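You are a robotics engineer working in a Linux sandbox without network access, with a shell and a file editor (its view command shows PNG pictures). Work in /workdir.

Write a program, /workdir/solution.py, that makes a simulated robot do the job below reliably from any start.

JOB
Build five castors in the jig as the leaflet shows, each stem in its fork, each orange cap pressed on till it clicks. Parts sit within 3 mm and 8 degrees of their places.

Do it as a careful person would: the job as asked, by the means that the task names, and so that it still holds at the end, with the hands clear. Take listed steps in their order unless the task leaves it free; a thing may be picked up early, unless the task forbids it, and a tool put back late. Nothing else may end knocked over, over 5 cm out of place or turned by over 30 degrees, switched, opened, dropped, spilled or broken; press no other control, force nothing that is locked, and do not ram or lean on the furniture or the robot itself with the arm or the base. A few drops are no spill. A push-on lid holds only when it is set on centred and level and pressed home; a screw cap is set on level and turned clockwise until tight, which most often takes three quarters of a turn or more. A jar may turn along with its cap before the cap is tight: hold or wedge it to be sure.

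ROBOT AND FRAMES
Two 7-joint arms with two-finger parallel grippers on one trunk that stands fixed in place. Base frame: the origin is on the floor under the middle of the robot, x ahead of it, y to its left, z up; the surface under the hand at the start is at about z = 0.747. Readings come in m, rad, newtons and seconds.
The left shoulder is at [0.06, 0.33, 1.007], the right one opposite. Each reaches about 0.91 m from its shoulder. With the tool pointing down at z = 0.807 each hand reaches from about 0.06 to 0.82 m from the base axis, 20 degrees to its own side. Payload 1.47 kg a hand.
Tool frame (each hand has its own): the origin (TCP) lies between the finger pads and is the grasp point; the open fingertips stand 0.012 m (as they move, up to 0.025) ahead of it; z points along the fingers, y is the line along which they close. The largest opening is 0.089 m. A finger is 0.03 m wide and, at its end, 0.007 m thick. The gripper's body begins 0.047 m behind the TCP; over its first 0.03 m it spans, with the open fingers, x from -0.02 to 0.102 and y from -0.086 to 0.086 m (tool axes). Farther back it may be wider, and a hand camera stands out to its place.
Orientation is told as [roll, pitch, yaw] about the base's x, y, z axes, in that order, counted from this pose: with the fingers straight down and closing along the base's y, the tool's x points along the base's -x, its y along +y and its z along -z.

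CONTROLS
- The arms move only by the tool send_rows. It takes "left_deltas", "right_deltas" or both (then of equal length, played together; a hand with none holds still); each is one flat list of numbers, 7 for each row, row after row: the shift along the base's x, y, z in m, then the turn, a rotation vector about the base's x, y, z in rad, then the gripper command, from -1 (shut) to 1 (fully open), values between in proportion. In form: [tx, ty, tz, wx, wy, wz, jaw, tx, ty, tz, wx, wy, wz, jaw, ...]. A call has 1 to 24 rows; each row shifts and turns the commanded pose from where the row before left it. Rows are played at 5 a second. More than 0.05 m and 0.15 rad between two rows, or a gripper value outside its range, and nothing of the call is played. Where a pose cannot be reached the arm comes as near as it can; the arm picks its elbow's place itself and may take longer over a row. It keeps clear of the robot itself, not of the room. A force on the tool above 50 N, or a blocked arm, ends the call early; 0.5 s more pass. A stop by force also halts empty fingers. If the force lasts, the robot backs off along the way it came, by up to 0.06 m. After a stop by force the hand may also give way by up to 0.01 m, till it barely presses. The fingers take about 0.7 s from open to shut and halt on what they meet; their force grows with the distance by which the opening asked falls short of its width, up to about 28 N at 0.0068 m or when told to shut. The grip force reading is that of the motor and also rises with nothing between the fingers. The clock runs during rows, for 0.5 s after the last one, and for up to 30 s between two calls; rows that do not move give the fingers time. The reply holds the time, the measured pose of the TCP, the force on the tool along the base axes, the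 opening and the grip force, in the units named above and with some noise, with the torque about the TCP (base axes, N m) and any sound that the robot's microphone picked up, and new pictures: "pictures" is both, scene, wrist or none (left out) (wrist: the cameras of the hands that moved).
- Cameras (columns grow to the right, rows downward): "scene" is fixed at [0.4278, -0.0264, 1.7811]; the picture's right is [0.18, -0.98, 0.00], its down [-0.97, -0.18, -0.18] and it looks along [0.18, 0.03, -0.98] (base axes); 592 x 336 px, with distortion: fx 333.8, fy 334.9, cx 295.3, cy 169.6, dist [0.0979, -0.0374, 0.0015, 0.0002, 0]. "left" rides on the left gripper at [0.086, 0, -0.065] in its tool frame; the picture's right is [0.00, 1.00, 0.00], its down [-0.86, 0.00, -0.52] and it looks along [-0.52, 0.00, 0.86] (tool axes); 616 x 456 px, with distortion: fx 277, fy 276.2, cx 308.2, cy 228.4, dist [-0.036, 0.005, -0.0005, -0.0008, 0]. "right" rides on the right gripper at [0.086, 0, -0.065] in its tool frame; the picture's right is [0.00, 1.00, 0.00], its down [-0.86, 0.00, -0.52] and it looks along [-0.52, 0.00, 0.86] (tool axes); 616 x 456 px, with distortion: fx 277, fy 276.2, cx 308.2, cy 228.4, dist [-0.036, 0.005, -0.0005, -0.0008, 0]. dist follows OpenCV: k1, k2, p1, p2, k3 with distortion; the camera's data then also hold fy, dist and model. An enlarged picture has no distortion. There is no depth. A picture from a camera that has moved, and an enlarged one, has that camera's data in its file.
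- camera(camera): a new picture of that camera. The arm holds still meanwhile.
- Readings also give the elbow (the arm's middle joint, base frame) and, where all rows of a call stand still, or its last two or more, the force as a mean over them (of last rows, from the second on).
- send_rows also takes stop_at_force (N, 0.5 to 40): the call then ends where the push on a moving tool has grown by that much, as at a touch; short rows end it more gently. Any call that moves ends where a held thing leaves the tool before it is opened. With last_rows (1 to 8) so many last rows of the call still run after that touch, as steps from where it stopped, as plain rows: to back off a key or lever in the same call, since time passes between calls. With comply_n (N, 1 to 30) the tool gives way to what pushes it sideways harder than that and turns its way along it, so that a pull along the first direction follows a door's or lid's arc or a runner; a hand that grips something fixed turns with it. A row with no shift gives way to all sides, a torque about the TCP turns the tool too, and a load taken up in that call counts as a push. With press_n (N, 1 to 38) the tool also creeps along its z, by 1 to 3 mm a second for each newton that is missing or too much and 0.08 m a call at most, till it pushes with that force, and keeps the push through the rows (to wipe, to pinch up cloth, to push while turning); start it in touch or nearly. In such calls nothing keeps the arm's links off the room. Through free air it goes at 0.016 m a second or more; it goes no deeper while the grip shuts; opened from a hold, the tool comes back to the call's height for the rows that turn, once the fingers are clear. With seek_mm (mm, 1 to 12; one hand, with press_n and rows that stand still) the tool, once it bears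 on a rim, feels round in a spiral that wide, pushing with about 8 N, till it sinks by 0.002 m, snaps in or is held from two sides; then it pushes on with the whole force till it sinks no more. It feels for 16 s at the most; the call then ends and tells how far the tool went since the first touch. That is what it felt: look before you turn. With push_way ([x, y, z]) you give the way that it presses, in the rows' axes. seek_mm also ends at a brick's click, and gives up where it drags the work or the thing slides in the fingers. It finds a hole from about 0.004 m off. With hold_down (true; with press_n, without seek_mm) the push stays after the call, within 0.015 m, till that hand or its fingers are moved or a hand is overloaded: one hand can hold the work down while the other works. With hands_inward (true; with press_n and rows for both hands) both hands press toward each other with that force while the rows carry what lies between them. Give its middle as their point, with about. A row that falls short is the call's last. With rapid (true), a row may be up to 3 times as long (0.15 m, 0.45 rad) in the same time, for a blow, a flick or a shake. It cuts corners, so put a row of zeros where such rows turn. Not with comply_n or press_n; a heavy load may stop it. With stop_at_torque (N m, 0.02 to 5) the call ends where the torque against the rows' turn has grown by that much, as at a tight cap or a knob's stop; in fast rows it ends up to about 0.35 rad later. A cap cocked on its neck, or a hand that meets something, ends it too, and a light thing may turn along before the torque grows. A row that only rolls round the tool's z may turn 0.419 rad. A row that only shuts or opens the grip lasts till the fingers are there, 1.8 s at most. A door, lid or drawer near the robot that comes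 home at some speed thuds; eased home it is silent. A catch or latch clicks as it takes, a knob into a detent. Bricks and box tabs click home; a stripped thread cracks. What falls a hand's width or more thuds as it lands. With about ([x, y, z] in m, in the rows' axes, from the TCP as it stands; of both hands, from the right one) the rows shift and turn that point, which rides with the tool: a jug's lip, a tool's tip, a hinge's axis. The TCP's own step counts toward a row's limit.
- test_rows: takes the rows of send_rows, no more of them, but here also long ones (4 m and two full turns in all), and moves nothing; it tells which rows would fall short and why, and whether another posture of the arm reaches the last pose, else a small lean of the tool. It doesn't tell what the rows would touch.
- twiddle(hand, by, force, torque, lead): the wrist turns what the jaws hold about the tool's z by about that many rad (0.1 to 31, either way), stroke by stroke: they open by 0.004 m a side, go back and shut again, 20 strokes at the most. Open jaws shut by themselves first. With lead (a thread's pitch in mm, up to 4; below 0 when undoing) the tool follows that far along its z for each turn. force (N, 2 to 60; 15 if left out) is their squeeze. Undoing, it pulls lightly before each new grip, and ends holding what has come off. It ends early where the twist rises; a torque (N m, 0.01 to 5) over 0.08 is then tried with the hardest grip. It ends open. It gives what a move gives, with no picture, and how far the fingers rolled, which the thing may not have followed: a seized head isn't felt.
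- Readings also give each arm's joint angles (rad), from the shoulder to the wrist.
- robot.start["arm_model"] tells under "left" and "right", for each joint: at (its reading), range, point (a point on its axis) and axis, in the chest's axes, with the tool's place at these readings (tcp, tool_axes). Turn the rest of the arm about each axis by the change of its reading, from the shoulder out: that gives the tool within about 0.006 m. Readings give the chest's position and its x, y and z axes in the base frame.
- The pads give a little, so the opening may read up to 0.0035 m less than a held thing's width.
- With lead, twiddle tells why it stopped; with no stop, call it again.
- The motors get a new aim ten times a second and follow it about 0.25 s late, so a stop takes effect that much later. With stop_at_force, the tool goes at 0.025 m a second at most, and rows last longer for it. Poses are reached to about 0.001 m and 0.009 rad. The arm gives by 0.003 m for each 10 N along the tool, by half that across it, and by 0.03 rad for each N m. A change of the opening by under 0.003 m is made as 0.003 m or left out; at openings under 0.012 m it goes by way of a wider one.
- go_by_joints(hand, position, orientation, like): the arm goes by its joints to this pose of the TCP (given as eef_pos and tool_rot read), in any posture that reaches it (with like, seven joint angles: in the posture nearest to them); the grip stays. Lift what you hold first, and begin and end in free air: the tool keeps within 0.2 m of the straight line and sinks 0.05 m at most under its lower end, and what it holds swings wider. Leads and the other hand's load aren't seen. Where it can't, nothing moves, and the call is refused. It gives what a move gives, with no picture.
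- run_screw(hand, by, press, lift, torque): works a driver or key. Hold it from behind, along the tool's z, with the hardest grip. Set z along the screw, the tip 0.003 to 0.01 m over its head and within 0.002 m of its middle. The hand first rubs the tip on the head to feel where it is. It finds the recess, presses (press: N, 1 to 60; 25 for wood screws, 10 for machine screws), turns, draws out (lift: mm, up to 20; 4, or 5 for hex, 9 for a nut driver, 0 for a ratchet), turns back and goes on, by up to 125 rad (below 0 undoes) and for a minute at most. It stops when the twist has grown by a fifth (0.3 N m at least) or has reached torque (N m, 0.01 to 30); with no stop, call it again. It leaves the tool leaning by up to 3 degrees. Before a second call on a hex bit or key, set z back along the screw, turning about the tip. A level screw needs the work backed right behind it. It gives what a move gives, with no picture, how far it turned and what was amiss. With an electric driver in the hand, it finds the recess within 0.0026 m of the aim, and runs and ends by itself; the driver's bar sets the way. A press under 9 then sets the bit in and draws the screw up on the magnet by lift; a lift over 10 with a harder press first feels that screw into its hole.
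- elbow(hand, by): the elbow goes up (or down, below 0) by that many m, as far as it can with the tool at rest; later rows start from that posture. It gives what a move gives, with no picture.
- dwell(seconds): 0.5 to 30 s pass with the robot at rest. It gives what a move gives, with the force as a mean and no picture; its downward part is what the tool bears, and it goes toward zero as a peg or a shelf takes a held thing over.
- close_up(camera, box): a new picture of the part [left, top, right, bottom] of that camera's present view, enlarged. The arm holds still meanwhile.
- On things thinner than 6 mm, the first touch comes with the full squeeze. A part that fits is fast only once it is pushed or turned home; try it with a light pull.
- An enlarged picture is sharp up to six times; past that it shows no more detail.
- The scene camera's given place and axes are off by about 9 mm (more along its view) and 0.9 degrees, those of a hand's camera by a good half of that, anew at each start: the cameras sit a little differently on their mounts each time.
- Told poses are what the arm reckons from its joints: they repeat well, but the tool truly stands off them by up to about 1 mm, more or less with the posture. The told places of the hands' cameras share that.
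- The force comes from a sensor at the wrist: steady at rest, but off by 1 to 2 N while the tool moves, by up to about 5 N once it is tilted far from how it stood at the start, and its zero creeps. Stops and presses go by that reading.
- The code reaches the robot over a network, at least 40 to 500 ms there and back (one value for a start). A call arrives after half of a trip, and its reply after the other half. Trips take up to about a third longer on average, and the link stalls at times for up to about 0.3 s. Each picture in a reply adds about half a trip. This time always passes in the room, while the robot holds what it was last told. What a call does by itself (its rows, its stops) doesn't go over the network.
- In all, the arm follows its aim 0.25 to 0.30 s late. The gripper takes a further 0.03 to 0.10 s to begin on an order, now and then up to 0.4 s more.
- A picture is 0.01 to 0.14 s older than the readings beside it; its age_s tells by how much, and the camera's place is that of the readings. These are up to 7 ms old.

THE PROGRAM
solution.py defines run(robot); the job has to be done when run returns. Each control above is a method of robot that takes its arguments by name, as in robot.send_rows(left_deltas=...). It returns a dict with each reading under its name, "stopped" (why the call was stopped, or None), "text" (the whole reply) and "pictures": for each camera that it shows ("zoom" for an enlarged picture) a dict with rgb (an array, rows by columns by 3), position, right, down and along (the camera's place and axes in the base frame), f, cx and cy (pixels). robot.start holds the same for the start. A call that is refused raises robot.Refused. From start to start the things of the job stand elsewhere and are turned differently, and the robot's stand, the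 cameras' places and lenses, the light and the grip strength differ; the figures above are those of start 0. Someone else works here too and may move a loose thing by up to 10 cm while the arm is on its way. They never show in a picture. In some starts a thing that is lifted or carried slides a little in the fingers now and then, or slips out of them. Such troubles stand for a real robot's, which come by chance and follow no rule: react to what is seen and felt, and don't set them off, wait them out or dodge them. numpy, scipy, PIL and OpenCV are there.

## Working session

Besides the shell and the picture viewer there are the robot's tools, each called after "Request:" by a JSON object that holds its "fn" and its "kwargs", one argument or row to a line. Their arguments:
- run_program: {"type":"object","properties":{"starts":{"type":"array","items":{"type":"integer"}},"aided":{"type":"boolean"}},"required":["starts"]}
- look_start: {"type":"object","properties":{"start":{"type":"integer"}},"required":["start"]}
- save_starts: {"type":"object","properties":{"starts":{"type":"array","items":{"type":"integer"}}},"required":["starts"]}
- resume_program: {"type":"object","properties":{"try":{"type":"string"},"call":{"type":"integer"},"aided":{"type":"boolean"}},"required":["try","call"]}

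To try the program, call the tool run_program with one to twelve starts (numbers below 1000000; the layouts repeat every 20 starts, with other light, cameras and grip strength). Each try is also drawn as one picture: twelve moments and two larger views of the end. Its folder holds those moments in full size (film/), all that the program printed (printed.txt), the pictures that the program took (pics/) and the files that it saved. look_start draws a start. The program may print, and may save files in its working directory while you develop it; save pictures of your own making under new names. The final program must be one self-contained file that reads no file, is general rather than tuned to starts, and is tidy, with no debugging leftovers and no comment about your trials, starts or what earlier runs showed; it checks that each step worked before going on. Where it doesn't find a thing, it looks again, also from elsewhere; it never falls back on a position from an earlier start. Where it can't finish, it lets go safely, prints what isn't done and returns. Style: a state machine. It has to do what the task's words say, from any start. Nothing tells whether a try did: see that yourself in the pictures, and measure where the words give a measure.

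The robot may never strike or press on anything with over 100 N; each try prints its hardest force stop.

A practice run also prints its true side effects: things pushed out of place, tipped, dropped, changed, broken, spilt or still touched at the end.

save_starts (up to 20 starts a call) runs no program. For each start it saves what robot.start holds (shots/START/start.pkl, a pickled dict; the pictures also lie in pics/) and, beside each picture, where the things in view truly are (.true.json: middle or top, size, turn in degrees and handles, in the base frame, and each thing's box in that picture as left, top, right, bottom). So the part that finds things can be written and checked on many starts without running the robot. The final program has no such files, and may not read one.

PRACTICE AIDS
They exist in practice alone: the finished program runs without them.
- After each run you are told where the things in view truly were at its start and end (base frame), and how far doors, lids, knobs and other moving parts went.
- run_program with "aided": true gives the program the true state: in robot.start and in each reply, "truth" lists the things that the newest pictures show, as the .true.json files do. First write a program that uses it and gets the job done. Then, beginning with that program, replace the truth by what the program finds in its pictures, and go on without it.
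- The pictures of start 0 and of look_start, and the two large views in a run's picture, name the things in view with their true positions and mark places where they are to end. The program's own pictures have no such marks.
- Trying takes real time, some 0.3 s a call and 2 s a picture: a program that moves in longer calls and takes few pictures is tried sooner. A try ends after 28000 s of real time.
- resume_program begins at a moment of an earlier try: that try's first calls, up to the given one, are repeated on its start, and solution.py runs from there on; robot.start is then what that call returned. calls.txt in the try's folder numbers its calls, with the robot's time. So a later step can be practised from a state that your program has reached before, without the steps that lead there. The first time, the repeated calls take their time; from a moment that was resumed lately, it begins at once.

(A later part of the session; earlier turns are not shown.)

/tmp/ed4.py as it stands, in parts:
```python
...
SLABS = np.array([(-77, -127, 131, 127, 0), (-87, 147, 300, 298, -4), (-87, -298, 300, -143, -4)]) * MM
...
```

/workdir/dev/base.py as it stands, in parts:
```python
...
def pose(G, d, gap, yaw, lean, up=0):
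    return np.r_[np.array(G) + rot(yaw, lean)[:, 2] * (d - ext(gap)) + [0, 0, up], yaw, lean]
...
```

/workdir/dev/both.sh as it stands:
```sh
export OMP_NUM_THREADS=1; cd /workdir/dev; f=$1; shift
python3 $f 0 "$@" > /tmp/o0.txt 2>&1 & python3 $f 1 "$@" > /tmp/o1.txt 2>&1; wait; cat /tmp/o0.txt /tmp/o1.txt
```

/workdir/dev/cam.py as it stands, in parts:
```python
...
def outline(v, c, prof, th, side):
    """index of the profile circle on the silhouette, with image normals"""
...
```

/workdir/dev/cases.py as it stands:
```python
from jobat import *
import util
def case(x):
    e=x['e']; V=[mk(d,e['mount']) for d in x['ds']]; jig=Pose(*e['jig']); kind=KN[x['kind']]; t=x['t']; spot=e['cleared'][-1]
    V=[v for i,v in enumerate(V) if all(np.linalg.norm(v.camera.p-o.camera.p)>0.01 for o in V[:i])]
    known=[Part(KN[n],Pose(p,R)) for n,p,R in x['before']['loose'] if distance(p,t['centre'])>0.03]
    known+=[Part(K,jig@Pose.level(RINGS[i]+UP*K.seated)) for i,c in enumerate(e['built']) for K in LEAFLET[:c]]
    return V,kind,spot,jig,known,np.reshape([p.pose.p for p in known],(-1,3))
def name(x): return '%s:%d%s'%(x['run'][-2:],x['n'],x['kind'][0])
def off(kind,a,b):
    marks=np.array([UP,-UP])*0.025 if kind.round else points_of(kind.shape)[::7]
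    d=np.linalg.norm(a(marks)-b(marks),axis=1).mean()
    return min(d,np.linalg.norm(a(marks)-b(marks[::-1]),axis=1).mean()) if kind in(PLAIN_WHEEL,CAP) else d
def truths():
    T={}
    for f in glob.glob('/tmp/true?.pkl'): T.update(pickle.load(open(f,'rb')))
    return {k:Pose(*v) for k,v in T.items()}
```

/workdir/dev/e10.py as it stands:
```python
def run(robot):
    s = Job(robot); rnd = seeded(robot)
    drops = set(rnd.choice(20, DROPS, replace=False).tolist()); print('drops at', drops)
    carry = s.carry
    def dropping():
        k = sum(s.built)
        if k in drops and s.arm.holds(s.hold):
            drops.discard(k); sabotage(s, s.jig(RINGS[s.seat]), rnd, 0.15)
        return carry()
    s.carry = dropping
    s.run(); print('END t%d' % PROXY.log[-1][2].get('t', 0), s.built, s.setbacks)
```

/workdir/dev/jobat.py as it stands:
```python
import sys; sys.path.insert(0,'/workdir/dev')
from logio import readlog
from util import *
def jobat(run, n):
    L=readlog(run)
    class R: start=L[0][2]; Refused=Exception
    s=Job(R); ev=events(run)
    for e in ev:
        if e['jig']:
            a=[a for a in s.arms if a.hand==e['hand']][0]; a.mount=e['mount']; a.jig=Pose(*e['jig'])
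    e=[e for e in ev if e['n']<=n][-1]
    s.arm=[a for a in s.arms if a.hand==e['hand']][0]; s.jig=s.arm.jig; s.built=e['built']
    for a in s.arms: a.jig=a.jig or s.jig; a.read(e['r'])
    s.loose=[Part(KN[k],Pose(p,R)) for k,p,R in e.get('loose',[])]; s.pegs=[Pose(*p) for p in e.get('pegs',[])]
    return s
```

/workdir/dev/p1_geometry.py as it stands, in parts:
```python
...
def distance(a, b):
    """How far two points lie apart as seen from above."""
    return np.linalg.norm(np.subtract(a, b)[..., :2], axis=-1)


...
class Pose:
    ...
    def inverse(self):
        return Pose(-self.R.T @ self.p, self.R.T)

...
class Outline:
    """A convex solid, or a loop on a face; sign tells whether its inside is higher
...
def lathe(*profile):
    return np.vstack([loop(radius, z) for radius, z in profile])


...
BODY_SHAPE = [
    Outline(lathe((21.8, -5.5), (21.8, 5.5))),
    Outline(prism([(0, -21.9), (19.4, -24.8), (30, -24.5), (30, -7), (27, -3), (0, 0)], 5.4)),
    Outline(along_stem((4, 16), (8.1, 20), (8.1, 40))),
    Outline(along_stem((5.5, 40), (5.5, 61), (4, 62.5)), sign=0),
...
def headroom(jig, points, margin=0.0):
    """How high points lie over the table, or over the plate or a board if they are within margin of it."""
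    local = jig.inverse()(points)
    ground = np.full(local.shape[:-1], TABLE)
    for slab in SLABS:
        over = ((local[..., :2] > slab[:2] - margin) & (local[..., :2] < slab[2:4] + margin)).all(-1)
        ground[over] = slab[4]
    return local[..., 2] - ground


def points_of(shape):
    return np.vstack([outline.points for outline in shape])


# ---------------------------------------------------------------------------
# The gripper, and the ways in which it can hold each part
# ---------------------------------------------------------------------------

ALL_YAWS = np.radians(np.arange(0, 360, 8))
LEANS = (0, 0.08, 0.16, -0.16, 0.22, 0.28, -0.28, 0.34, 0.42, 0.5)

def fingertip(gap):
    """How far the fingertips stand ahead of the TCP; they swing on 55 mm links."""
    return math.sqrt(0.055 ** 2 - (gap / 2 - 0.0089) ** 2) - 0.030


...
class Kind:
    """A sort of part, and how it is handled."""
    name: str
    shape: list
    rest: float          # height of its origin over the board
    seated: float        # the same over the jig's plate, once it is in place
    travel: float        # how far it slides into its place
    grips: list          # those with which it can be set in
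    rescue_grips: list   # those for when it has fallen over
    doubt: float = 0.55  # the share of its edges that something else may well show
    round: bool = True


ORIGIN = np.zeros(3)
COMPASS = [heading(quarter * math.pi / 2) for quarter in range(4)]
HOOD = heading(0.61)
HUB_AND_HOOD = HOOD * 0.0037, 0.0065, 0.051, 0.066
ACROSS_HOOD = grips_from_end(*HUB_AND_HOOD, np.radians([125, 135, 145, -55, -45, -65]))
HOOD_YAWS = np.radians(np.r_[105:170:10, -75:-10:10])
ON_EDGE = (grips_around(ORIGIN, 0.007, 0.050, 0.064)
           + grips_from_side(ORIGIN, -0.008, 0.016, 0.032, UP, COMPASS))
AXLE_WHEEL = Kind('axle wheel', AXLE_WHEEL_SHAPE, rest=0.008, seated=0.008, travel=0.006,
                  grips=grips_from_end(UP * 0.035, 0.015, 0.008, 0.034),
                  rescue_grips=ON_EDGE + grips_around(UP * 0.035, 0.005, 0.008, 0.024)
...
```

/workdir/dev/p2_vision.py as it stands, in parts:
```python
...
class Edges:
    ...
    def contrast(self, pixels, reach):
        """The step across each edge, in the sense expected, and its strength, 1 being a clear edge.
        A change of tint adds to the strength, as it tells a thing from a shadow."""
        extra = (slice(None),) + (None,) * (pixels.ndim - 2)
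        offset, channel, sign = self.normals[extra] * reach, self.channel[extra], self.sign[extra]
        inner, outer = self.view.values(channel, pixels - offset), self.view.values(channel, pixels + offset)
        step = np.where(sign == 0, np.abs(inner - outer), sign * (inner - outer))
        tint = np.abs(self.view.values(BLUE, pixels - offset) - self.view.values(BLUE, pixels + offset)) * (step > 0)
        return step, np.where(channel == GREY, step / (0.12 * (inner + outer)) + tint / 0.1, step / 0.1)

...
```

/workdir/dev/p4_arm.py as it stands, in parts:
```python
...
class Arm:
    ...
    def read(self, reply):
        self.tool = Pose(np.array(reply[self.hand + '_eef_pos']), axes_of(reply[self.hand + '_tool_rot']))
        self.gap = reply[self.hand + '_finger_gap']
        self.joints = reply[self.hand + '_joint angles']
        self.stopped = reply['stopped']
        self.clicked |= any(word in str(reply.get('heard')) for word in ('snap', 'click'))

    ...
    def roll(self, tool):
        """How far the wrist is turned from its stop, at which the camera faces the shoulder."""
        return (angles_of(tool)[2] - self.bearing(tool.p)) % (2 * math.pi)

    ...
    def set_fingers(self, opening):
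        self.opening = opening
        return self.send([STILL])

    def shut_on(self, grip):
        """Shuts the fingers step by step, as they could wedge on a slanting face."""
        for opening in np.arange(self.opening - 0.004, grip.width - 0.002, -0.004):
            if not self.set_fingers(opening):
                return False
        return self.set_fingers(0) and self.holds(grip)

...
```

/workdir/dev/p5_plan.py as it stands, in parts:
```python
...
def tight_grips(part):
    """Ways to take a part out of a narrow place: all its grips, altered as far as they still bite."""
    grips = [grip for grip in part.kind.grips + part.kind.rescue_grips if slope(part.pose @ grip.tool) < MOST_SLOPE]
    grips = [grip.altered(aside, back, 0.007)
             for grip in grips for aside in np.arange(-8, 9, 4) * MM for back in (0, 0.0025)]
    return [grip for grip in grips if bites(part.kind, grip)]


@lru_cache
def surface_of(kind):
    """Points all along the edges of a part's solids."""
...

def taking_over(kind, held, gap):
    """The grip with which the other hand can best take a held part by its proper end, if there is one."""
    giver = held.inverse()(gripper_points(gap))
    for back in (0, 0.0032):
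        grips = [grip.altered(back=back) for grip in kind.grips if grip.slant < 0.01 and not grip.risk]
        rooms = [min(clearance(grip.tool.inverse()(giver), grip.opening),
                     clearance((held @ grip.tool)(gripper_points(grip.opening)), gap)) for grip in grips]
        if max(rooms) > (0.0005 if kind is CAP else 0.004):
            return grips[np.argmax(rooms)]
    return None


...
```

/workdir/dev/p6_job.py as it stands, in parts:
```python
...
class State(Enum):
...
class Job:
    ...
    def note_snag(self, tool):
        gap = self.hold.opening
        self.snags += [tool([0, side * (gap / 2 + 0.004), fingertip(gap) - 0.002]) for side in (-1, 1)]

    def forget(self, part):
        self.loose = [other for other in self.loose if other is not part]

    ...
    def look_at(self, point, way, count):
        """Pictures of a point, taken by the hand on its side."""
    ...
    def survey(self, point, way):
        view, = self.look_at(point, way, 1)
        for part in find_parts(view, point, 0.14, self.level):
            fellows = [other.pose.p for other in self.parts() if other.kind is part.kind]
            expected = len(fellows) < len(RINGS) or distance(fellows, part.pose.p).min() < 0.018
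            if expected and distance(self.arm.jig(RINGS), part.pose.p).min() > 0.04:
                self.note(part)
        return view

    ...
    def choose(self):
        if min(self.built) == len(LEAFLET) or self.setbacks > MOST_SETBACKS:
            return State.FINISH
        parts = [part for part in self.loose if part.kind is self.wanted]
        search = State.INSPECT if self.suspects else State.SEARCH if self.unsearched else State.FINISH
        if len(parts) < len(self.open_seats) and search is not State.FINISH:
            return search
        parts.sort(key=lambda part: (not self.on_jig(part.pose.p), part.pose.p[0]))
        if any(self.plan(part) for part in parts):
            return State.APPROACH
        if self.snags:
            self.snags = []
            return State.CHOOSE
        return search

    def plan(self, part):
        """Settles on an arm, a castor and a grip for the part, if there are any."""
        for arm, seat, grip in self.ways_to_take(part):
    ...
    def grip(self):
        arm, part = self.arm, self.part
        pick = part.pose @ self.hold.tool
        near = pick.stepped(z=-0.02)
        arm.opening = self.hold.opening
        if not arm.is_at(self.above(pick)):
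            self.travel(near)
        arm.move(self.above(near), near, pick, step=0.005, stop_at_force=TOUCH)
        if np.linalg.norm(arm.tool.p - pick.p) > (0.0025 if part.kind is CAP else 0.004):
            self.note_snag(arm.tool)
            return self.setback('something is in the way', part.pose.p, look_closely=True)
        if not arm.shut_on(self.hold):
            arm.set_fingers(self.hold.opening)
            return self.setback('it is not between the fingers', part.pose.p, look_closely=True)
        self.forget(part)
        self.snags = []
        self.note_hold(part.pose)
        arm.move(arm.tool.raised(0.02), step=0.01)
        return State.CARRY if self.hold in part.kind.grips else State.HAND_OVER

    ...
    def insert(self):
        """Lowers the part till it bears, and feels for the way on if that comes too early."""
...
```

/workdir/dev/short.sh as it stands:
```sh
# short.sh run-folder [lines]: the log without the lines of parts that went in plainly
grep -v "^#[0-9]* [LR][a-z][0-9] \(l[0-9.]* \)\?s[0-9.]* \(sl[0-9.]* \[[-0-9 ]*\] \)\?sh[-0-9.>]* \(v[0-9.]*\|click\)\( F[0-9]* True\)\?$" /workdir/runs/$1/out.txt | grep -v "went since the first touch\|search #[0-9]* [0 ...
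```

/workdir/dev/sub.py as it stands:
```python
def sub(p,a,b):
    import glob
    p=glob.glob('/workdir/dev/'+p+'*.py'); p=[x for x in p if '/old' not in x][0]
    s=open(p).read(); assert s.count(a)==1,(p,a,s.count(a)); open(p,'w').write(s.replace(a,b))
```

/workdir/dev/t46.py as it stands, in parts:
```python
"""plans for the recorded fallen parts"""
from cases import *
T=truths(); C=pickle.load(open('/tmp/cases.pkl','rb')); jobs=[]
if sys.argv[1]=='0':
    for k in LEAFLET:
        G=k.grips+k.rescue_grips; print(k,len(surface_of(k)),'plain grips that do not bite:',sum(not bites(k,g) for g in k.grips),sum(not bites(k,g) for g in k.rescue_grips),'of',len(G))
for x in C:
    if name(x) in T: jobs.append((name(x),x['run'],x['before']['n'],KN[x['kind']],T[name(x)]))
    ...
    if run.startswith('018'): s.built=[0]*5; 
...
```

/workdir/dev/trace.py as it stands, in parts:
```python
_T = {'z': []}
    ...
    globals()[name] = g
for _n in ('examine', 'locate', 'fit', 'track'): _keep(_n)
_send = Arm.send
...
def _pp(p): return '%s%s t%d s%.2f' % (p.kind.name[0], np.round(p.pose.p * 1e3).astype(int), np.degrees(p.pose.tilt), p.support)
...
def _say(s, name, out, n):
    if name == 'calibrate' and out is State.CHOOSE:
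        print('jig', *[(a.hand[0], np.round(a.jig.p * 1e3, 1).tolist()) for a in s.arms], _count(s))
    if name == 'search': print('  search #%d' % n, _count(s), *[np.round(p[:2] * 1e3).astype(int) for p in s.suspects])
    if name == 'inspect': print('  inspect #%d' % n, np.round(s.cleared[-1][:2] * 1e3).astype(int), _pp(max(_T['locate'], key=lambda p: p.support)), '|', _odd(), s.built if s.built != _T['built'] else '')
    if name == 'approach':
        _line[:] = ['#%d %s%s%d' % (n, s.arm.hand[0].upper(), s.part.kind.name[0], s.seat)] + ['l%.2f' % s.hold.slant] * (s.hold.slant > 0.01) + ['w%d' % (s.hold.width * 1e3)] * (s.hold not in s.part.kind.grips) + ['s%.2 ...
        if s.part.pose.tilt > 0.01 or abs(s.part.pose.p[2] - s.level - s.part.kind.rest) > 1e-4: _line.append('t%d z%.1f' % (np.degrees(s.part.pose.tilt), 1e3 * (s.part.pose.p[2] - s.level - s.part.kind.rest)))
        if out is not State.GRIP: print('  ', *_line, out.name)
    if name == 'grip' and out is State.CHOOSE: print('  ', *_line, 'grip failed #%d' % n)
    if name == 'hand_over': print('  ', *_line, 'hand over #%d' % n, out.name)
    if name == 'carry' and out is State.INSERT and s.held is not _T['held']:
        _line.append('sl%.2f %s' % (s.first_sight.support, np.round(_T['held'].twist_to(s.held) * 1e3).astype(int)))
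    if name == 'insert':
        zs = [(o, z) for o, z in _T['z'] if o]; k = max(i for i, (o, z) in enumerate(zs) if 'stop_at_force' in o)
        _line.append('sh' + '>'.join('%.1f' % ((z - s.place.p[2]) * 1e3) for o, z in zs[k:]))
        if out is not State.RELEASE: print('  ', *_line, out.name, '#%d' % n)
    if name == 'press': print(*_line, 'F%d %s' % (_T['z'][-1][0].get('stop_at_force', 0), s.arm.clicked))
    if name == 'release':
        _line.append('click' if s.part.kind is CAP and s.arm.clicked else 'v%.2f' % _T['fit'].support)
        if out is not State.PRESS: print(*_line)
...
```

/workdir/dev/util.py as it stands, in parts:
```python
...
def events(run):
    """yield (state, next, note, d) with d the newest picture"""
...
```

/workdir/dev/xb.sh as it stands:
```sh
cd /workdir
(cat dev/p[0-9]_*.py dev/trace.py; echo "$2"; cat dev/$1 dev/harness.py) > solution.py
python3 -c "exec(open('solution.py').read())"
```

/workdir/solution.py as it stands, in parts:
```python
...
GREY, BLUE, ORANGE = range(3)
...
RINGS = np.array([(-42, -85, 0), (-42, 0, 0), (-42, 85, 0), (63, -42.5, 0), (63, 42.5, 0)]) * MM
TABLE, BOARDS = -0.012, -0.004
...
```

```bash
cd /workdir/dev; export OMP_NUM_THREADS=1; PYTHONPATH=. python3 - <<'EOF'
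from sub import sub
src=open('p5_plan.py').read(); a=src.index('@lru_cache\ndef surface_of'); b=src.index('def taking_over')
open('p5_plan.py','w').write(src[:a]+src[b:])
sub('p5_','if bites(part.kind, grip)]','if part.kind.bites(grip)]')
sub('p1_','''    round: bool = True
''','''    round: bool = True

    def __post_init__(self):
        self.surface = surface_of(self.shape)
        self.rescue_grips = [grip for grip in self.rescue_grips if self.bites(grip)]

    def bites(self, grip):
        """Whether both pads meet the part, and nothing wider lies between the fingers."""
        x, y, z = grip.tool.inverse()(self.surface).T
        depth = fingertip(grip.width) - z
        between, on_pads = (np.abs(x) < 0.016) & (depth > -0.001), (np.abs(x) < 0.013) & (depth > 0.0015)
        return on_pads.any() and np.ptp(y[on_pads]) > grip.width - 0.0015 and np.ptp(y[between]) < grip.width + 0.002
''')
sub('p1_','''    return np.vstack([outline.points for outline in shape])
''','''    return np.vstack([outline.points for outline in shape])


def surface_of(shape):
    """Points all along the edges of a shape's solids."""
    facets = np.vstack([o.points[ConvexHull(o.points).simplices] for o in shape if o.face is None])
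    points = np.linspace(facets, np.roll(facets, 1, 1), 12).reshape(-1, 3)
    return points[np.unique(np.round(points / 0.0015), axis=0, return_index=True)[1]]
''')
sub('p1_','''    Outline(lathe((21.8, -5.5), (21.8, 5.5))),
''','''    Outline(lathe((21.8, -5.5), (21.8, 5.5))),
    Outline(lathe((7, -8.4), (7, 8.4))),
''')
EOF
sed -i 's/not bites(k,g)/not k.bites(g)/g; s/surface_of(k)/k.surface/' t46.py; sh both.sh t46.py | cut -c1-700; sed -n 1,60p ../runs/019_start47/out.txt | tail -22 | cut -c1-140
```

```text
axle wheel 2078 plain grips that do not bite: 0 0 of 2036
body 3542 plain grips that do not bite: 0 0 of 1440
plain wheel 1758 plain grips that do not bite: 0 0 of 1136
cap 633 plain grips that do not bite: 0 0 of 2441
38:239b t43 proper w51 l0.3 r0.0 0s | 38:276b t172 rescue w51 l3.0 r0.0 2s | 39:60c t90 tight w10 l1.6 r0.5 1s | 39:258a t90 rescue w50 l2.1 r0.0 0s | 39:292b t13 proper w51 l0.0 r0.8 0s | 39:384b t164 rescue w11 l3.1 r0.0 1s | 40:122a t117 rescue w50 l2.1 r0.0 1s | 40:360b t164 rescue w11 l2.9 r0.0 1s | 42:116c t179 rescue w22 l3.1 r0.0 3s | 42:320b t11 proper w51 l0.1 r0.0 0s | 42:436p t0 proper w50 l0.0 r0.0 0s | 43:166a t24 proper w8 l0.0 r0.0 2s | 43:234b t30 proper w51 l0.5 r0.8 0s | 44:192b t37 proper w51 l0.4 r0.0 0s | 46:418b t12 rescue w51 l0.3 r0.0 2s | 47:320b t15 proper w51 l0.0 r0.8 0s | 47:374b t15 proper w51 l0.2 r0.0 0s | 47:429b t15 proper w51 l0.0 r0.8 0s | 48:166a t116 re
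38:262b t171 rescue w51 l3.0 r0.0 2s | 38:312b t153 rescue w11 l2.8 r0.0 1s | 39:180a t30 proper w8 l0.0 r0.0 1s | 39:268b t76 rescue w11 l1.0 r0.0 0s | 39:344b t123 rescue w11 l2.2 r0.0 2s | 40:87a t12 proper w8 l0.0 r0.0 1s | 40:318b t160 rescue w11 l2.8 r0.0 2s | 42:60c t180 rescue w22 l3.1 r0.0 3s | 42:153c t179 rescue w22 l3.1 r0.0 3s | 42:412p t13 proper w50 l0.2 r0.0 2s | 43:75c t125 tight w22 l1.8 r0.9 1s | 43:190a t30 proper w8 l0.0 r0.0 3s | 43:321b t164 rescue w11 l2.6 r0.0 1s | 46:214b t15 rescue w51 l0.3 r0.0 3s | 47:294b t15 proper w51 l0.0 r0.8 0s | 47:347b t15 proper w51 l0.0 r0.8 0s | 47:402b t15 proper w51 l0.0 r0.8 0s | 47:455b t38 proper w51 l0.3 r0.8 0s | 48:322b t28 pro
body: it slipped out of the fingers
  search #446 0055 [474  56] [578 -46]
  inspect #455 [474  56] b[440  57 758] t38 s0.78 | castor [458  54 766] t38 
  inspect #465 [578 -46] b[610 -62 776] t0 s0.60 | castor [458  54 766] t38 
  search #468 0155 [464 -20]
  inspect #477 [464 -20] b[506 -19 776] t0 s0.62 | castor [458  54 766] t38 
  search #480 0155
  search #482 0155
  search #484 0155
  search #487 0155
  search #489 0155 [630 -90]
  inspect #498 [630 -90] b[627 -55 774] t66 s0.34 | castor [458  54 766] t38 
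  search #501 0155 [644 -71] [686  -5] [628 117]
  inspect #510 [644 -71] b[629 -54 773] t79 s0.35 | castor [458  54 766] t38 
  inspect #519 [686  -5] b[619  12 784] t57 s0.33 | castor [458  54 766] t38 
  inspect #531 [628 117] b[614  37 787] t43 s0.28 | castor [458  54 766] t38 
  search #533 0155 [623 247] [643  43] [773 247]
  inspect #542 [623 247] b[587 244 765] t19 s0.30 | castor [458  54 766] t38 
  inspect #552 [643  43] b[626  32 771] t71 s0.37 | castor [458  54 766] t38 
  inspect #561 [773 247] b[815 245 766] t23 s0.35 | castor [458  54 766] t38 
  search #565 0155 [ 788 -359]
trace inspect ValueError('max() iterable argument is empty')
```

```bash
cd /workdir/dev; export OMP_NUM_THREADS=1; tail -42 ../runs/019_start45/out.txt | head -22 | cut -c1-130; python3 - <<'EOF'
from cases import *
for e in events('019_start45'):
    if e['n'] in (419,428,473,508,529,532,543,620): print(e['n'],e['state'],[(k[0],(p*1e3).round().tolist(),round(np.degrees(Pose(p,R).tilt))) for k,p,R in e['loose']])
EOF
```

```text
   #348 t587.0 the left tool went since the first touch: [-0.0021, 0.0008, -0.0004]
#333 Lp4 s0.93 sh21.5>14.8>5.5>-0.7 v0.99
#358 Lp2 l0.22 s0.92 sh20.9>11.8>1.7 v0.97
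#380 Rc2 s0.75 sh1.3 v0.96 F30 True
DROP cap #416 [611  36 853]
cap: it slipped out of the fingers
  search #419 0003 [513  24] [479  77] [610  22]
  inspect #428 [513  24] c[514  25 757] t179 s0.67 |  
#433 Rc4 s0.91 sh5.0>1.3 v1.00 F30 True
DROP cap #470 [509 -24 852]
cap: it slipped out of the fingers
  search #473 0003 [633  44] [501  98] [505 -20]
#477 Rc1 l0.16 s0.89 sh5.7>5.6>1.5 v1.00 F20 True
  inspect #508 [633  44] c[611  23 809] t0 s0.83 |  
  inspect #519 [501  98] c[507 151 788] t65 s0.13 |  
  inspect #529 [505 -20] c[514  26 757] t180 s0.77 |  
  search #532 0002
  search #534 0002 [543 -14] [541  94]
  inspect #543 [543 -14] c[514  26 757] t179 s0.85 |  
  inspect #553 [541  94] c[519 151 788] t66 s0.14 |  
  search #557 0002
  search #560 0002
419 search [('c', [741.0, -303.0, 754.0], 0), ('c', [650.0, -299.0, 754.0], 0), ('c', [799.0, -290.0, 754.0], 0)]
419 choose [('c', [741.0, -303.0, 754.0], 0), ('c', [650.0, -299.0, 754.0], 0), ('c', [799.0, -290.0, 754.0], 0)]
428 inspect [('c', [741.0, -303.0, 754.0], 0), ('c', [650.0, -299.0, 754.0], 0), ('c', [799.0, -290.0, 754.0], 0), ('c', [514.0, 25.0, 757.0], 180)]
428 choose [('c', [741.0, -303.0, 754.0], 0), ('c', [650.0, -299.0, 754.0], 0), ('c', [799.0, -290.0, 754.0], 0), ('c', [514.0, 25.0, 757.0], 180)]
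473 search [('c', [799.0, -290.0, 754.0], 0), ('c', [514.0, 25.0, 757.0], 180), ('c', [594.0, -102.0, 754.0], 0)]
473 choose [('c', [799.0, -290.0, 754.0], 0), ('c', [514.0, 25.0, 757.0], 180), ('c', [594.0, -102.0, 754.0], 0)]
508 inspect [('c', [514.0, 25.0, 757.0], 180), ('c', [594.0, -102.0, 754.0], 0)]
508 choose [('c', [514.0, 25.0, 757.0], 180), ('c', [594.0, -102.0, 754.0], 0)]
529 inspect [('c', [514.0, 25.0, 757.0], 180), ('c', [594.0, -102.0, 754.0], 0)]
529 choose [('c', [514.0, 25.0, 757.0], 180), ('c', [594.0, -102.0, 754.0], 0)]
532 search [('c', [514.0, 25.0, 757.0], 180), ('c', [592.0, -102.0, 754.0], 0)]
532 choose [('c', [514.0, 25.0, 757.0], 180), ('c', [592.0, -102.0, 754.0], 0)]
543 inspect [('c', [514.0, 25.0, 757.0], 180), ('c', [592.0, -102.0, 754.0], 0)]
543 choose [('c', [514.0, 25.0, 757.0], 180), ('c', [592.0, -102.0, 754.0], 0)]
620 search [('c', [514.0, 25.0, 757.0], 180), ('c', [592.0, -103.0, 754.0], 0)]
620 choose [('c', [514.0, 25.0, 757.0], 180), ('c', [592.0, -103.0, 754.0], 0)]
```

```bash
cd /workdir/dev; export OMP_NUM_THREADS=1; grep -c "not where it was" ../runs/01[0-9]*/out.txt | grep -v ":0"; PYTHONPATH=. python3 - <<'EOF'
from sub import sub
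sub('p2_','''        return step, np.where(channel == GREY, step / (0.12 * (inner + outer)) + tint / 0.1, step / 0.1)''',
'''        return step, np.where(channel == GREY, step / (0.12 * np.maximum(inner + outer, 1)) + tint / 0.1, step / 0.1)''')
sub('p6_','''            if expected and distance(self.arm.jig(RINGS), part.pose.p).min() > 0.04:
''','''            if expected and abs(headroom(self.arm.jig, part.pose.p) - part.kind.rest) < 0.002:
''')
sub('p6_','''        view, = self.look_at(point, way, 1)
''','''        """Notes the parts that stand on the boards about a point."""
        view, = self.look_at(point, way, 1)
''')
sub('p6_','''            return State.APPROACH
        if self.snags:
''','''            return State.APPROACH
        for part in parts:
            if all(distance(part.pose.p, spot) > 0.02 for spot in self.cleared):
                self.forget(part)
                self.suspects.insert(0, part.pose.p)
                return State.INSPECT
        if self.snags:
''')
sub('p1_','''    local = jig.inverse()(points)
    ground = np.full(local.shape[:-1], TABLE)
    for slab in SLABS:
        over = ((local[..., :2] > slab[:2] - margin) & (local[..., :2] < slab[2:4] + margin)).all(-1)
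        ground[over] = slab[4]
''','''    local, ground = jig.inverse()(points), TABLE
    for slab in SLABS:
        over = ((local[..., :2] > slab[:2] - margin) & (local[..., :2] < slab[2:4] + margin)).all(-1)
        ground = np.where(over, slab[4], ground)
''')
sub('p6_','''        if not arm.shut_on(self.hold):
            arm.set_fingers(self.hold.opening)
''','''        if not arm.shut_on(self.hold):
            arm.set_fingers(self.hold.opening)
            self.note_snag(arm.tool)
''')
s=open('trace.py').read()
s=s.replace("_pp(max(_T['locate'], key=lambda p: p.support))","_pp(max(_T['locate'], key=lambda p: p.support)) if _T['locate'] else '-'")
s=s.replace("for _n in ('examine', 'locate', 'fit', 'track')","for _n in ('examine', 'locate', 'settle', 'track')").replace("_T['fit'].support","_T['settle'].support")
s=s.replace("+ ['s%.2f' % _T['examine'].support]","+ ['r%.1f' % s.hold.risk] * bool(s.hold.risk) + ['s%.2f' % _T['examine'].support]")
open('trace.py','w').write(s)
EOF
grep -n "not where" ../runs/01[0-7]*/out.txt | head; cat > t47.py <<'EOF'
"""is the survey's board test passed by all parts at the start?"""
from cases import *
for run in ('019_start44','019_start45','019_start46','019_start47','019_start48','019_start49'):
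    e=[e for e in events(run) if e['state']=='calibrate'][-1]; jig=Pose(*e['jig'])
    L=np.array([jig.inverse()(p) for k,p,R in e['loose']])*1e3
    print(run,L[:,0].min().round(),L[:,0].max().round(),L[:,1].min().round(),L[:,1].max().round(),np.abs(L[:,1]).min().round())
EOF
python3 t47.py
```

```text
../runs/012_start26/out.txt:1
../runs/018_start42/out.txt:1
../runs/018_start43/out.txt:1
../runs/019_start46/out.txt:1
../runs/012_start26/out.txt:41:body: it is not where it was
019_start44 -59.0 283.0 -278.0 269.0 177.0
019_start45 -59.0 268.0 -282.0 273.0 177.0
019_start46 -52.0 269.0 -280.0 272.0 173.0
019_start47 -62.0 269.0 -274.0 266.0 178.0
019_start48 -54.0 276.0 -285.0 270.0 171.0
019_start49 -52.0 268.0 -280.0 270.0 173.0
```

```bash
cd /workdir/dev; sh xb.sh e10.py 'DROPS = 2'
```

```text
(no output)
```

Request:
{"fn": "run_program", "kwargs": {
  "starts": [45,46,47,48,50,51],
  "aided": true
}}

```text
start 45: the program ran to its end; ended at 3157 s after 1153 calls; force stops 0; side effects: none; picture: runs/020_start45/film.png
truly, at the start (base frame, m): axle wheel middle [0.496, 0.162, 0.777], turned -103.0 degrees; castor body middle [0.496, -0.218, 0.767], turned -180.0 degrees; plain wheel middle [0.488, 0.25, 0.756], turned -88.0 degrees; axle wheel middle [0.579, 0.17, 0.777], turned -112.0 degrees; castor body middle [0.576, -0.218, 0.767], turned -180.0 degrees; plain wheel middle [0.586, 0.254, 0.756], turned -91.0 degrees; axle wheel middle [0.654, 0.167, 0.777], turned -86.0 degrees; castor body middle [0.656, -0.218, 0.767], turned -180.0 degrees; plain wheel middle [0.655, 0.243, 0.756], turned -90.0 degrees; axle wheel middle [0.736, 0.157, 0.777], turned -90.0 degrees; castor body middle [0.736, -0.218, 0.767], turned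 -180.0 degrees; plain wheel middle [0.74, 0.243, 0.756], turned -97.0 degrees; axle wheel middle [0.807, 0.169, 0.777], turned -84.0 degrees; castor body middle [0.816, -0.218, 0.767], turned -180.0 degrees; plain wheel middle [0.815, 0.243, 0.756], turned -90.0 degrees; axle cap middle [0.528, -0.291, 0.753], turned -108.0 degrees
truly, at the end (base frame, m): axle wheel middle [0.505, -0.02, 0.781], turned -106.0 degrees; castor body middle [0.525, 0.067, 0.777], turned -90.0 degrees; plain wheel middle [0.506, -0.105, 0.794], turned -79.0 degrees; axle wheel middle [0.506, -0.105, 0.781], turned -135.0 degrees; castor body middle [0.631, 0.024, 0.777], turned -90.0 degrees; plain wheel middle [0.61, -0.061, 0.794], turned -92.0 degrees; axle wheel middle [0.61, -0.062, 0.781], turned -107.0 degrees; castor body middle [0.525, -0.018, 0.777], turned -90.0 degrees; plain wheel middle [0.547, 0.007, 0.777], turned -77.0 degrees; axle wheel middle [0.611, 0.023, 0.781], turned 109.0 degrees; castor body middle [0.631, -0.061, 0.777], turned -91.0 degrees; plain wheel middle [0.506, -0.02, 0.794], turned -97.0 degrees; axle wheel middle [0.505, 0.066, 0.781], turned -100.0 degrees; castor body middle [0.526, -0.103, 0.777], turned -89.0 degrees; plain wheel middle [0.611, 0.023, 0.794], turned -90.0 degrees; axle cap middle [0.528, -0.291, 0.753], turned -108.0 degrees

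start 46: the program ran to its end; ended at 1546 s after 743 calls; force stops 0; side effects: none; picture: runs/020_start46/film.png
truly, at the start (base frame, m): axle wheel middle [0.503, 0.153, 0.777], turned -91.0 degrees; castor body middle [0.496, -0.218, 0.767], turned -180.0 degrees; plain wheel middle [0.5, 0.239, 0.756], turned -92.0 degrees; axle wheel middle [0.573, 0.153, 0.777], turned -89.0 degrees; castor body middle [0.576, -0.218, 0.767], turned -180.0 degrees; plain wheel middle [0.57, 0.242, 0.756], turned -99.0 degrees; axle wheel middle [0.67, 0.162, 0.777], turned -90.0 degrees; castor body middle [0.656, -0.218, 0.767], turned -180.0 degrees; plain wheel middle [0.66, 0.238, 0.756], turned -94.0 degrees; axle wheel middle [0.747, 0.16, 0.777], turned -85.0 degrees; castor body middle [0.736, -0.218, 0.767], turned -180.0 degrees; plain wheel middle [0.734, 0.24, 0.756], turned -72.0 degrees; axle wheel middle [0.815, 0.163, 0.777], turned -90.0 degrees; castor body middle [0.816, -0.218, 0.767], turned -180.0 degrees; plain wheel middle [0.816, 0.252, 0.756], turned -84.0 degrees; axle cap middle [0.543, -0.291, 0.753], turned -102.0 degrees
truly, at the end (base frame, m): axle wheel middle [0.505, -0.104, 0.781], turned -113.0 degrees; castor body middle [0.498, 0.084, 0.777], turned 19.0 degrees; plain wheel middle [0.506, -0.104, 0.794], turned -80.0 degrees; axle wheel middle [0.611, -0.062, 0.781], turned -105.0 degrees; castor body middle [0.631, 0.025, 0.777], turned -90.0 degrees; plain wheel middle [0.611, -0.062, 0.794], turned -92.0 degrees; axle wheel middle [0.505, -0.02, 0.781], turned -113.0 degrees; castor body middle [0.525, -0.019, 0.777], turned -91.0 degrees; plain wheel middle [0.506, -0.02, 0.794], turned -89.0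 degrees; axle wheel middle [0.61, 0.023, 0.781], turned -97.0 degrees; castor body middle [0.525, -0.103, 0.777], turned -90.0 degrees; plain wheel middle [0.61, 0.023, 0.794], turned -71.0 degrees; axle wheel middle [0.505, 0.066, 0.781], turned -72.0 degrees; castor body middle [0.631, -0.061, 0.777], turned -90.0 degrees; plain wheel middle [0.505, 0.066, 0.794], turned 130.0 degrees; axle cap middle [0.505, 0.066, 0.808], turned -62.0 degrees

start 47: the program ran to its end; ended at 1204 s after 546 calls; force stops 0; side effects: none; picture: runs/020_start47/film.png
truly, at the start (base frame, m): axle wheel middle [0.496, 0.168, 0.777], turned -89.0 degrees; castor body middle [0.496, -0.218, 0.767], turned -180.0 degrees; plain wheel middle [0.484, 0.239, 0.756], turned -88.0 degrees; axle wheel middle [0.566, 0.169, 0.777], turned -102.0 degrees; castor body middle [0.576, -0.218, 0.767], turned -180.0 degrees; plain wheel middle [0.584, 0.244, 0.756], turned -92.0 degrees; axle wheel middle [0.645, 0.166, 0.777], turned -91.0 degrees; castor body middle [0.656, -0.218, 0.767], turned -180.0 degrees; plain wheel middle [0.655, 0.243, 0.756], turned -88.0 degrees; axle wheel middle [0.741, 0.164, 0.777], turned -108.0 degrees; castor body middle [0.736, -0.218, 0.767], turned -180.0 degrees; plain wheel middle [0.745, 0.246, 0.756], turned -92.0 degrees; axle wheel middle [0.815, 0.163, 0.777], turned -90.0 degrees; castor body middle [0.816, -0.218, 0.767], turned -180.0 degrees; plain wheel middle [0.815, 0.243, 0.756], turned -90.0 degrees; axle cap middle [0.506, -0.288, 0.753], turned -93.0 degrees
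truly, at the end (base frame, m): axle wheel middle [0.505, -0.105, 0.781], turned -113.0 degrees; castor body middle [0.525, 0.067, 0.777], turned -90.0 degrees; plain wheel middle [0.505, -0.105, 0.794], turned -79.0 degrees; axle wheel middle [0.61, -0.062, 0.781], turned -97.0 degrees; castor body middle [0.631, 0.025, 0.777], turned -90.0 degrees; plain wheel middle [0.61, -0.062, 0.794], turned -80.0 degrees; axle wheel middle [0.505, -0.019, 0.781], turned -116.0 degrees; castor body middle [0.526, -0.018, 0.777], turned -90.0 degrees; plain wheel middle [0.506, -0.019, 0.794], turned -89.0 degrees; axle wheel middle [0.61, 0.023, 0.781], turned -123.0 degrees; castor body middle [0.631, -0.06, 0.777], turned -90.0 degrees; plain wheel middle [0.61, 0.023, 0.794], turned -92.0 degrees; axle wheel middle [0.505, 0.066, 0.781], turned -99.0 degrees; castor body middle [0.526, -0.103, 0.777], turned -91.0 degrees; plain wheel middle [0.505, 0.066, 0.794], turned -67.0 degrees; axle cap middle [0.505, 0.066, 0.808], turned -52.0 degrees

start 48: the program ran to its end; ended at 1345 s after 571 calls; force stops 0; side effects: none; picture: runs/020_start48/film.png
truly, at the start (base frame, m): axle wheel middle [0.492, 0.171, 0.777], turned -87.0 degrees; castor body middle [0.496, -0.218, 0.767], turned -180.0 degrees; plain wheel middle [0.497, 0.247, 0.756], turned -90.0 degrees; axle wheel middle [0.561, 0.175, 0.777], turned -87.0 degrees; castor body middle [0.576, -0.218, 0.767], turned -180.0 degrees; plain wheel middle [0.575, 0.243, 0.756], turned -90.0 degrees; axle wheel middle [0.634, 0.175, 0.777], turned -95.0 degrees; castor body middle [0.656, -0.218, 0.767], turned -180.0 degrees; plain wheel middle [0.641, 0.251, 0.756], turned -93.0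 degrees; axle wheel middle [0.72, 0.176, 0.777], turned -90.0 degrees; castor body middle [0.736, -0.218, 0.767], turned -180.0 degrees; plain wheel middle [0.735, 0.243, 0.756], turned -90.0 degrees; axle wheel middle [0.794, 0.151, 0.777], turned -90.0 degrees; castor body middle [0.816, -0.218, 0.767], turned -180.0 degrees; plain wheel middle [0.811, 0.244, 0.756], turned -74.0 degrees; axle cap middle [0.527, -0.305, 0.753], turned -91.0 degrees
truly, at the end (base frame, m): axle wheel middle [0.505, -0.105, 0.781], turned -110.0 degrees; castor body middle [0.526, 0.067, 0.777], turned -91.0 degrees; plain wheel middle [0.505, -0.105, 0.794], turned -102.0 degrees; axle wheel middle [0.61, -0.062, 0.781], turned -104.0 degrees; castor body middle [0.631, 0.024, 0.777], turned -91.0 degrees; plain wheel middle [0.61, -0.063, 0.794], turned -81.0 degrees; axle wheel middle [0.505, -0.019, 0.781], turned -111.0 degrees; castor body middle [0.525, -0.018, 0.777], turned -91.0 degrees; plain wheel middle [0.505, -0.019, 0.794], turned -97.0 degrees; axle wheel middle [0.611, 0.023, 0.781], turned -105.0 degrees; castor body middle [0.63, -0.061, 0.777], turned -90.0 degrees; plain wheel middle [0.611, 0.023, 0.794], turned -91.0 degrees; axle wheel middle [0.505, 0.066, 0.781], turned -105.0 degrees; castor body middle [0.526, -0.104, 0.777], turned -90.0 degrees; plain wheel middle [0.505, 0.066, 0.794], turned -76.0 degrees; axle cap middle [0.505, 0.066, 0.808], turned -86.0 degrees

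start 50: the program ran to its end; ended at 1638 s after 634 calls; force stops 0; side effects: none; picture: runs/020_start50/film.png
truly, at the start (base frame, m): axle wheel middle [0.494, 0.168, 0.777], turned -87.0 degrees; castor body middle [0.496, -0.218, 0.767], turned -180.0 degrees; plain wheel middle [0.49, 0.237, 0.756], turned -85.0 degrees; axle wheel middle [0.582, 0.166, 0.777], turned -96.0 degrees; castor body middle [0.576, -0.218, 0.767], turned -180.0 degrees; plain wheel middle [0.565, 0.245, 0.756], turned -89.0 degrees; axle wheel middle [0.657, 0.171, 0.777], turned -96.0 degrees; castor body middle [0.656, -0.218, 0.767], turned -180.0 degrees; plain wheel middle [0.646, 0.244, 0.756], turned -96.0 degrees; axle wheel middle [0.741, 0.169, 0.777], turned -90.0 degrees; castor body middle [0.736, -0.218, 0.767], turned -180.0 degrees; plain wheel middle [0.724, 0.242, 0.756], turned -90.0 degrees; axle wheel middle [0.815, 0.163, 0.777], turned -90.0 degrees; castor body middle [0.816, -0.218, 0.767], turned -180.0 degrees; plain wheel middle [0.815, 0.237, 0.756], turned -91.0 degrees; axle cap middle [0.497, -0.296, 0.753], turned -84.0 degrees
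truly, at the end (base frame, m): axle wheel middle [0.506, -0.105, 0.781], turned -106.0 degrees; castor body middle [0.526, 0.067, 0.777], turned -90.0 degrees; plain wheel middle [0.506, -0.105, 0.794], turned -76.0 degrees; axle wheel middle [0.61, -0.062, 0.781], turned -112.0 degrees; castor body middle [0.631, 0.024, 0.777], turned -91.0 degrees; plain wheel middle [0.611, -0.062, 0.794], turned -81.0 degrees; axle wheel middle [0.505, -0.019, 0.781], turned -105.0 degrees; castor body middle [0.526, -0.018, 0.777], turned -91.0 degrees; plain wheel middle [0.505, -0.019, 0.794], turned 111.0 degrees; axle wheel middle [0.611, 0.023, 0.781], turned -102.0 degrees; castor body middle [0.631, -0.061, 0.777], turned -90.0 degrees; plain wheel middle [0.611, 0.023, 0.794], turned -90.0 degrees; axle wheel middle [0.505, 0.066, 0.781], turned -99.0 degrees; castor body middle [0.526, -0.103, 0.777], turned -89.0 degrees; plain wheel middle [0.505, 0.066, 0.794], turned -84.0 degrees; axle cap middle [0.506, -0.105, 0.808], turned -30.0 degrees

start 51: the program ran to its end; ended at 1107 s after 563 calls; force stops 0; side effects: none; picture: runs/020_start51/film.png
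truly, at the start (base frame, m): axle wheel middle [0.507, 0.167, 0.777], turned -93.0 degrees; castor body middle [0.496, -0.218, 0.767], turned -180.0 degrees; plain wheel middle [0.502, 0.248, 0.756], turned -92.0 degrees; axle wheel middle [0.587, 0.165, 0.777], turned -87.0 degrees; castor body middle [0.576, -0.218, 0.767], turned -180.0 degrees; plain wheel middle [0.579, 0.254, 0.756], turned -89.0 degrees; axle wheel middle [0.657, 0.166, 0.777], turned -83.0 degrees; castor body middle [0.656, -0.218, 0.767], turned -180.0 degrees; plain wheel middle [0.654, 0.243, 0.756], turned -97.0 degrees; axle wheel middle [0.748, 0.171, 0.777], turned -85.0 degrees; castor body middle [0.736, -0.218, 0.767], turned -180.0 degrees; plain wheel middle [0.748, 0.25, 0.756], turned -89.0 degrees; axle wheel middle [0.815, 0.163, 0.777], turned -90.0 degrees; castor body middle [0.816, -0.218, 0.767], turned -180.0 degrees; plain wheel middle [0.824, 0.237, 0.756], turned -92.0 degrees; axle cap middle [0.535, -0.304, 0.753], turned -96.0 degrees
truly, at the end (base frame, m): axle wheel middle [0.505, -0.104, 0.781], turned 101.0 degrees; castor body middle [0.526, 0.067, 0.777], turned -90.0 degrees; plain wheel middle [0.506, -0.105, 0.794], turned -84.0 degrees; axle wheel middle [0.61, -0.062, 0.781], turned -99.0 degrees; castor body middle [0.631, 0.024, 0.777], turned -90.0 degrees; plain wheel middle [0.611, -0.062, 0.794], turned -87.0 degrees; axle wheel middle [0.505, -0.02, 0.781], turned -101.0 degrees; castor body middle [0.526, -0.019, 0.777], turned -90.0 degrees; plain wheel middle [0.505, -0.02, 0.794], turned -98.0 degrees; axle wheel middle [0.611, 0.023, 0.781], turned 159.0 degrees; castor body middle [0.631, -0.06, 0.777], turned -90.0 degrees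; plain wheel middle [0.611, 0.023, 0.794], turned -89.0 degrees; axle wheel middle [0.505, 0.066, 0.781], turned -100.0 degrees; castor body middle [0.526, -0.103, 0.777], turned -90.0 degrees; plain wheel middle [0.505, 0.065, 0.794], turned -92.0 degrees; axle cap middle [0.505, 0.066, 0.808], turned -56.0 degrees
```

```bash
cd /workdir; for k in 45 46; do echo == $k; sh dev/short.sh 020_start$k 48; done
```

```text
== 45
drops at {0, 12}
jig ('r', [547.4, -20.1, 752.8]) ('l', [546.7, -19.8, 752.2]) 5455
DROP axle wheel #53 [ 505 -104  880]
axle wheel: it slipped out of the fingers
  search #56 4455 [509 -24] [ 645 -172] [ 505 -105]
  inspect #65 [509 -24] a[505 -20 760] t0 s0.87 |  [0, 1, 0, 0, 0]
   #125 t218.7 stopped in row 8 (left hand): the held thing left the tool
axle wheel: it slipped out of the fingers
  search #128 1455 [730  62] [610  23]
  inspect #137 [730  62] a[735  59 765] t117 s0.86 | axle wh[751  49 756] t118 
   #142 La4 l2.32 w50 s0.89 t117 z9.0 hand over #170 CARRY
#142 La4 l2.32 w50 s0.89 t117 z9.0 sh-1.3 v0.92
  search #205 0555 [ 490 -232] [ 568 -232] [ 648 -232]
DROP plain wheel #364 [495 -40 850]
plain wheel: it slipped out of the fingers
  search #367 0025 [523  40] [543 -22] [579 -52] [505 -20]
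  inspect #376 [523  40] p[519  47 781] t84 s0.44 | plain w[547   7 777] t60 
  inspect #386 [543 -22] p[520 -34 786] t79 s0.46 | plain w[547   7 777] t60 
  inspect #396 [579 -52] p[610 -62 794] t0 s0.92 | plain w[547   7 777] t60 
  inspect #406 [505 -20] p[523 -39 774] t77 s0.46 | plain w[547   7 777] t60 
  search #409 0025 [545  40] [ 537 -114]
  inspect #418 [545  40] p[535  46 774] t83 s0.43 | plain w[547   7 777] t60 
  inspect #428 [ 537 -114] p[ 524 -106  774] t84 s0.43 | plain w[547   7 777] t60 
  search #431 0025 [547  14] [461 -20]
  inspect #440 [547  14] p[534  48 776] t74 s0.45 | plain w[547   7 777] t60 
  inspect #450 [461 -20] p[520 -37 776] t84 s0.48 | plain w[547   7 777] t60 
  search #454 0025 [631 -88]
  inspect #463 [631 -88] - | plain w[547   7 777] t60 
  search #466 0025 [ 517 -134]
  inspect #475 [ 517 -134] p[ 539 -117  778] t74 s0.40 | plain w[547   7 777] t60 
  search #481 0025 [643 -70]
  inspect #490 [643 -70] p[643 -81 775] t51 s0.38 | plain w[547   7 777] t60 
  search #496 0025 [ 789 -366]
  inspect #505 [ 789 -366] - | plain w[547   7 777] t60 
  search #509 0025 [641  44]
  inspect #518 [641  44] p[618  35 776] t63 s0.44 | plain w[547   7 777] t60 
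  search #521 0025 [577   8] [623  -2] [513 -46]
  inspect #530 [577   8] p[533 -32 787] t67 s0.43 | plain w[547   7 777] t60 
  inspect #540 [623  -2] p[557  10 791] t89 s0.52 | plain w[547   7 777] t60 
  inspect #550 [513 -46] p[519 -36 774] t88 s0.40 | plain w[547   7 777] t60 
  search #553 0025 [497 104] [549 112] [649 106]
  inspect #562 [497 104] p[518  52 784] t72 s0.54 | plain w[547   7 777] t60 
  inspect #572 [549 112] p[516  75 776] t59 s0.43 | plain w[547   7 777] t60 
  inspect #582 [649 106] p[618  38 778] t78 s0.45 | plain w[547   7 777] t60 
  search #585 0025 [471 -96] [471  50] [467 106]
  inspect #594 [471 -96] - | plain w[547   7 777] t60 
  inspect #604 [471  50] p[506  -2 780] t80 s0.45 | plain w[547   7 777] t60 
  inspect #614 [467 106] p[507  83 774] t79 s0.48 | plain w[547   7 777] t60 
== 46
drops at {8, 4}
jig ('r', [547.1, -19.4, 752.3]) ('l', [547.2, -19.5, 752.8]) 5555
DROP axle wheel #142 [602  96 884]
axle wheel: it slipped out of the fingers
  search #145 0555 [638 110]
  inspect #154 [638 110] a[639 109 760] t10 s0.88 | axle wh[639 112 780] t10 
#159 La2 s0.88 t10 z2.6 sh-1.2 v0.89
DROP body #253 [ 695 -155  858]
body: it slipped out of the fingers
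  search #256 0155 [ 616 -172] [642   0] [534 -90] [ 854 -196]
  inspect #265 [ 616 -172] b[ 622 -180  758] t166 s0.74 | castor [ 604 -172  763] t166 
   REFUSED go_by_joints it found no way there; nothing moved
   #296 t530.7 left hand out of reach, row 9 (row 9: joint 5, 6 at its end (1 is at the shoulder); short by 0.004 m and 0.052 rad)
   #297 t531.5 left hand out of reach, row 1 (row 1: joint 5, 6 at its end (1 is at the shoulder); short by 0.01 m and 0.105 rad)
   #298 t532.3 left hand out of reach, row 1 (row 1: joint 5, 6 at its end (1 is at the shoulder); short by 0.009 m and 0.105 rad)
   #269 Rb3 l2.87 w11 s0.72 t166 z-9.1 hand over #298 CARRY
   #299 t533.5 left hand out of reach, row 2 (row 2: joint 5, 6 at its end (1 is at the shoulder); short by 0.035 m and 0.0 rad)
   REFUSED go_by_joints it found no way there; nothing moved
   #301 t534.6 left hand out of reach, row 2 (row 2: joint 5, 6 at its end (1 is at the shoulder); short by 0.009 m and 0.105 rad)
   #302 t535.4 left hand out of reach, row 1 (row 1: joint 5, 6 at its end (1 is at the shoulder); short by 0.009 m and 0.105 rad)
   #303 t536.2 left hand out of reach, row 1 (row 1: joint 5, 6 at its end (1 is at the shoulder); short by 0.009 m and 0.105 rad)
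   #304 t537.3 left hand out of reach, row 2 (row 2: joint 5, 6 at its end (1 is at the shoulder); short by 0.004 m and 0.122 rad)
   #305 t538.1 left hand out of reach, row 1 (row 1: joint 5, 6 at its end (1 is at the shoulder); short by 0.022 m and 0.122 rad)
   #306 t539.0 left hand out of reach, row 1 (row 1: joint 5, 6 at its end (1 is at the shoulder); short by 0.022 m and 0.0 rad)
   REFUSED go_by_joints it found no way there; nothing moved
   #308 t540.1 left hand out of reach, row 2 (row 2: joint 5, 6 at its end (1 is at the shoulder); short by 0.009 m and 0.105 rad)
   #309 t541.0 left hand out of reach, row 1 (row 1: joint 5, 6 at its end (1 is at the shoulder); short by 0.009 m and 0.105 rad)
   #310 t541.8 left hand out of reach, row 1 (row 1: joint 5, 6 at its end (1 is at the shoulder); short by 0.009 m and 0.105 rad)
   #311 t542.8 left hand out of reach, row 2 (row 2: joint 5, 6 at its end (1 is at the shoulder); short by 0.003 m and 0.105 rad)
   #312 t543.6 left hand out of reach, row 1 (row 1: joint 5, 6 at its end (1 is at the shoulder); short by 0.007 m and 0.105 rad)
   #313 t544.5 left hand out of reach, row 1 (row 1: joint 5, 6 at its end (1 is at the shoulder); short by 0.004 m and 0.105 rad)
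   #315 t552.1 left hand out of reach, row 4 (row 4: joint 5, 6 at its end (1 is at the shoulder); short by 0.006 m and 0.0 rad)
   #318 t555.6 left hand out of reach, row 1 (row 1: joint 5, 6 at its end (1 is at the shoulder); short by 0.006 m and 0.0 rad)
body: laid down, to be taken anew
  inspect #329 [417  74] b[406  69 751] t14 s0.80 | castor [501  85 780] t9 castor [386  67 756] t15 axle wh[507  66 784] t9 
#333 Lb0 r0.8 s0.87 t14 z-17.3 sh-1.6 v0.54
   #470 Lp2 l0.22 s0.87 sh26.3 CARRY #483
   #470 Lp2 l0.22 s0.87 sh26.3 sh26.2 CARRY #489
plain wheel: laid down, to be taken anew
  inspect #503 [377 -60] p[377 -59 749] t0 s0.83 | castor [501  85 780] t9 axle wh[507  66 784] t9 
   #509 Rp2 s0.85 t0 z-8.0 sh26.1 CARRY #522
   #509 Rp2 s0.85 t0 z-8.0 sh26.1 sh26.3 CARRY #528
plain wheel: laid down, to be taken anew
  inspect #542 [378  21] p[378  21 748] t0 s0.90 | castor [501  85 780] t9 axle wh[507  66 784] t9 
   #548 Lp2 s0.92 t0 z-8.0 sh26.3 CARRY #561
   #548 Lp2 s0.92 t0 z-8.0 sh26.3 sh26.0>26.0>26.0>4.8 CARRY #570
plain wheel: laid down, to be taken anew
  inspect #584 [378 -60] p[378 -60 749] t0 s0.82 |  
```

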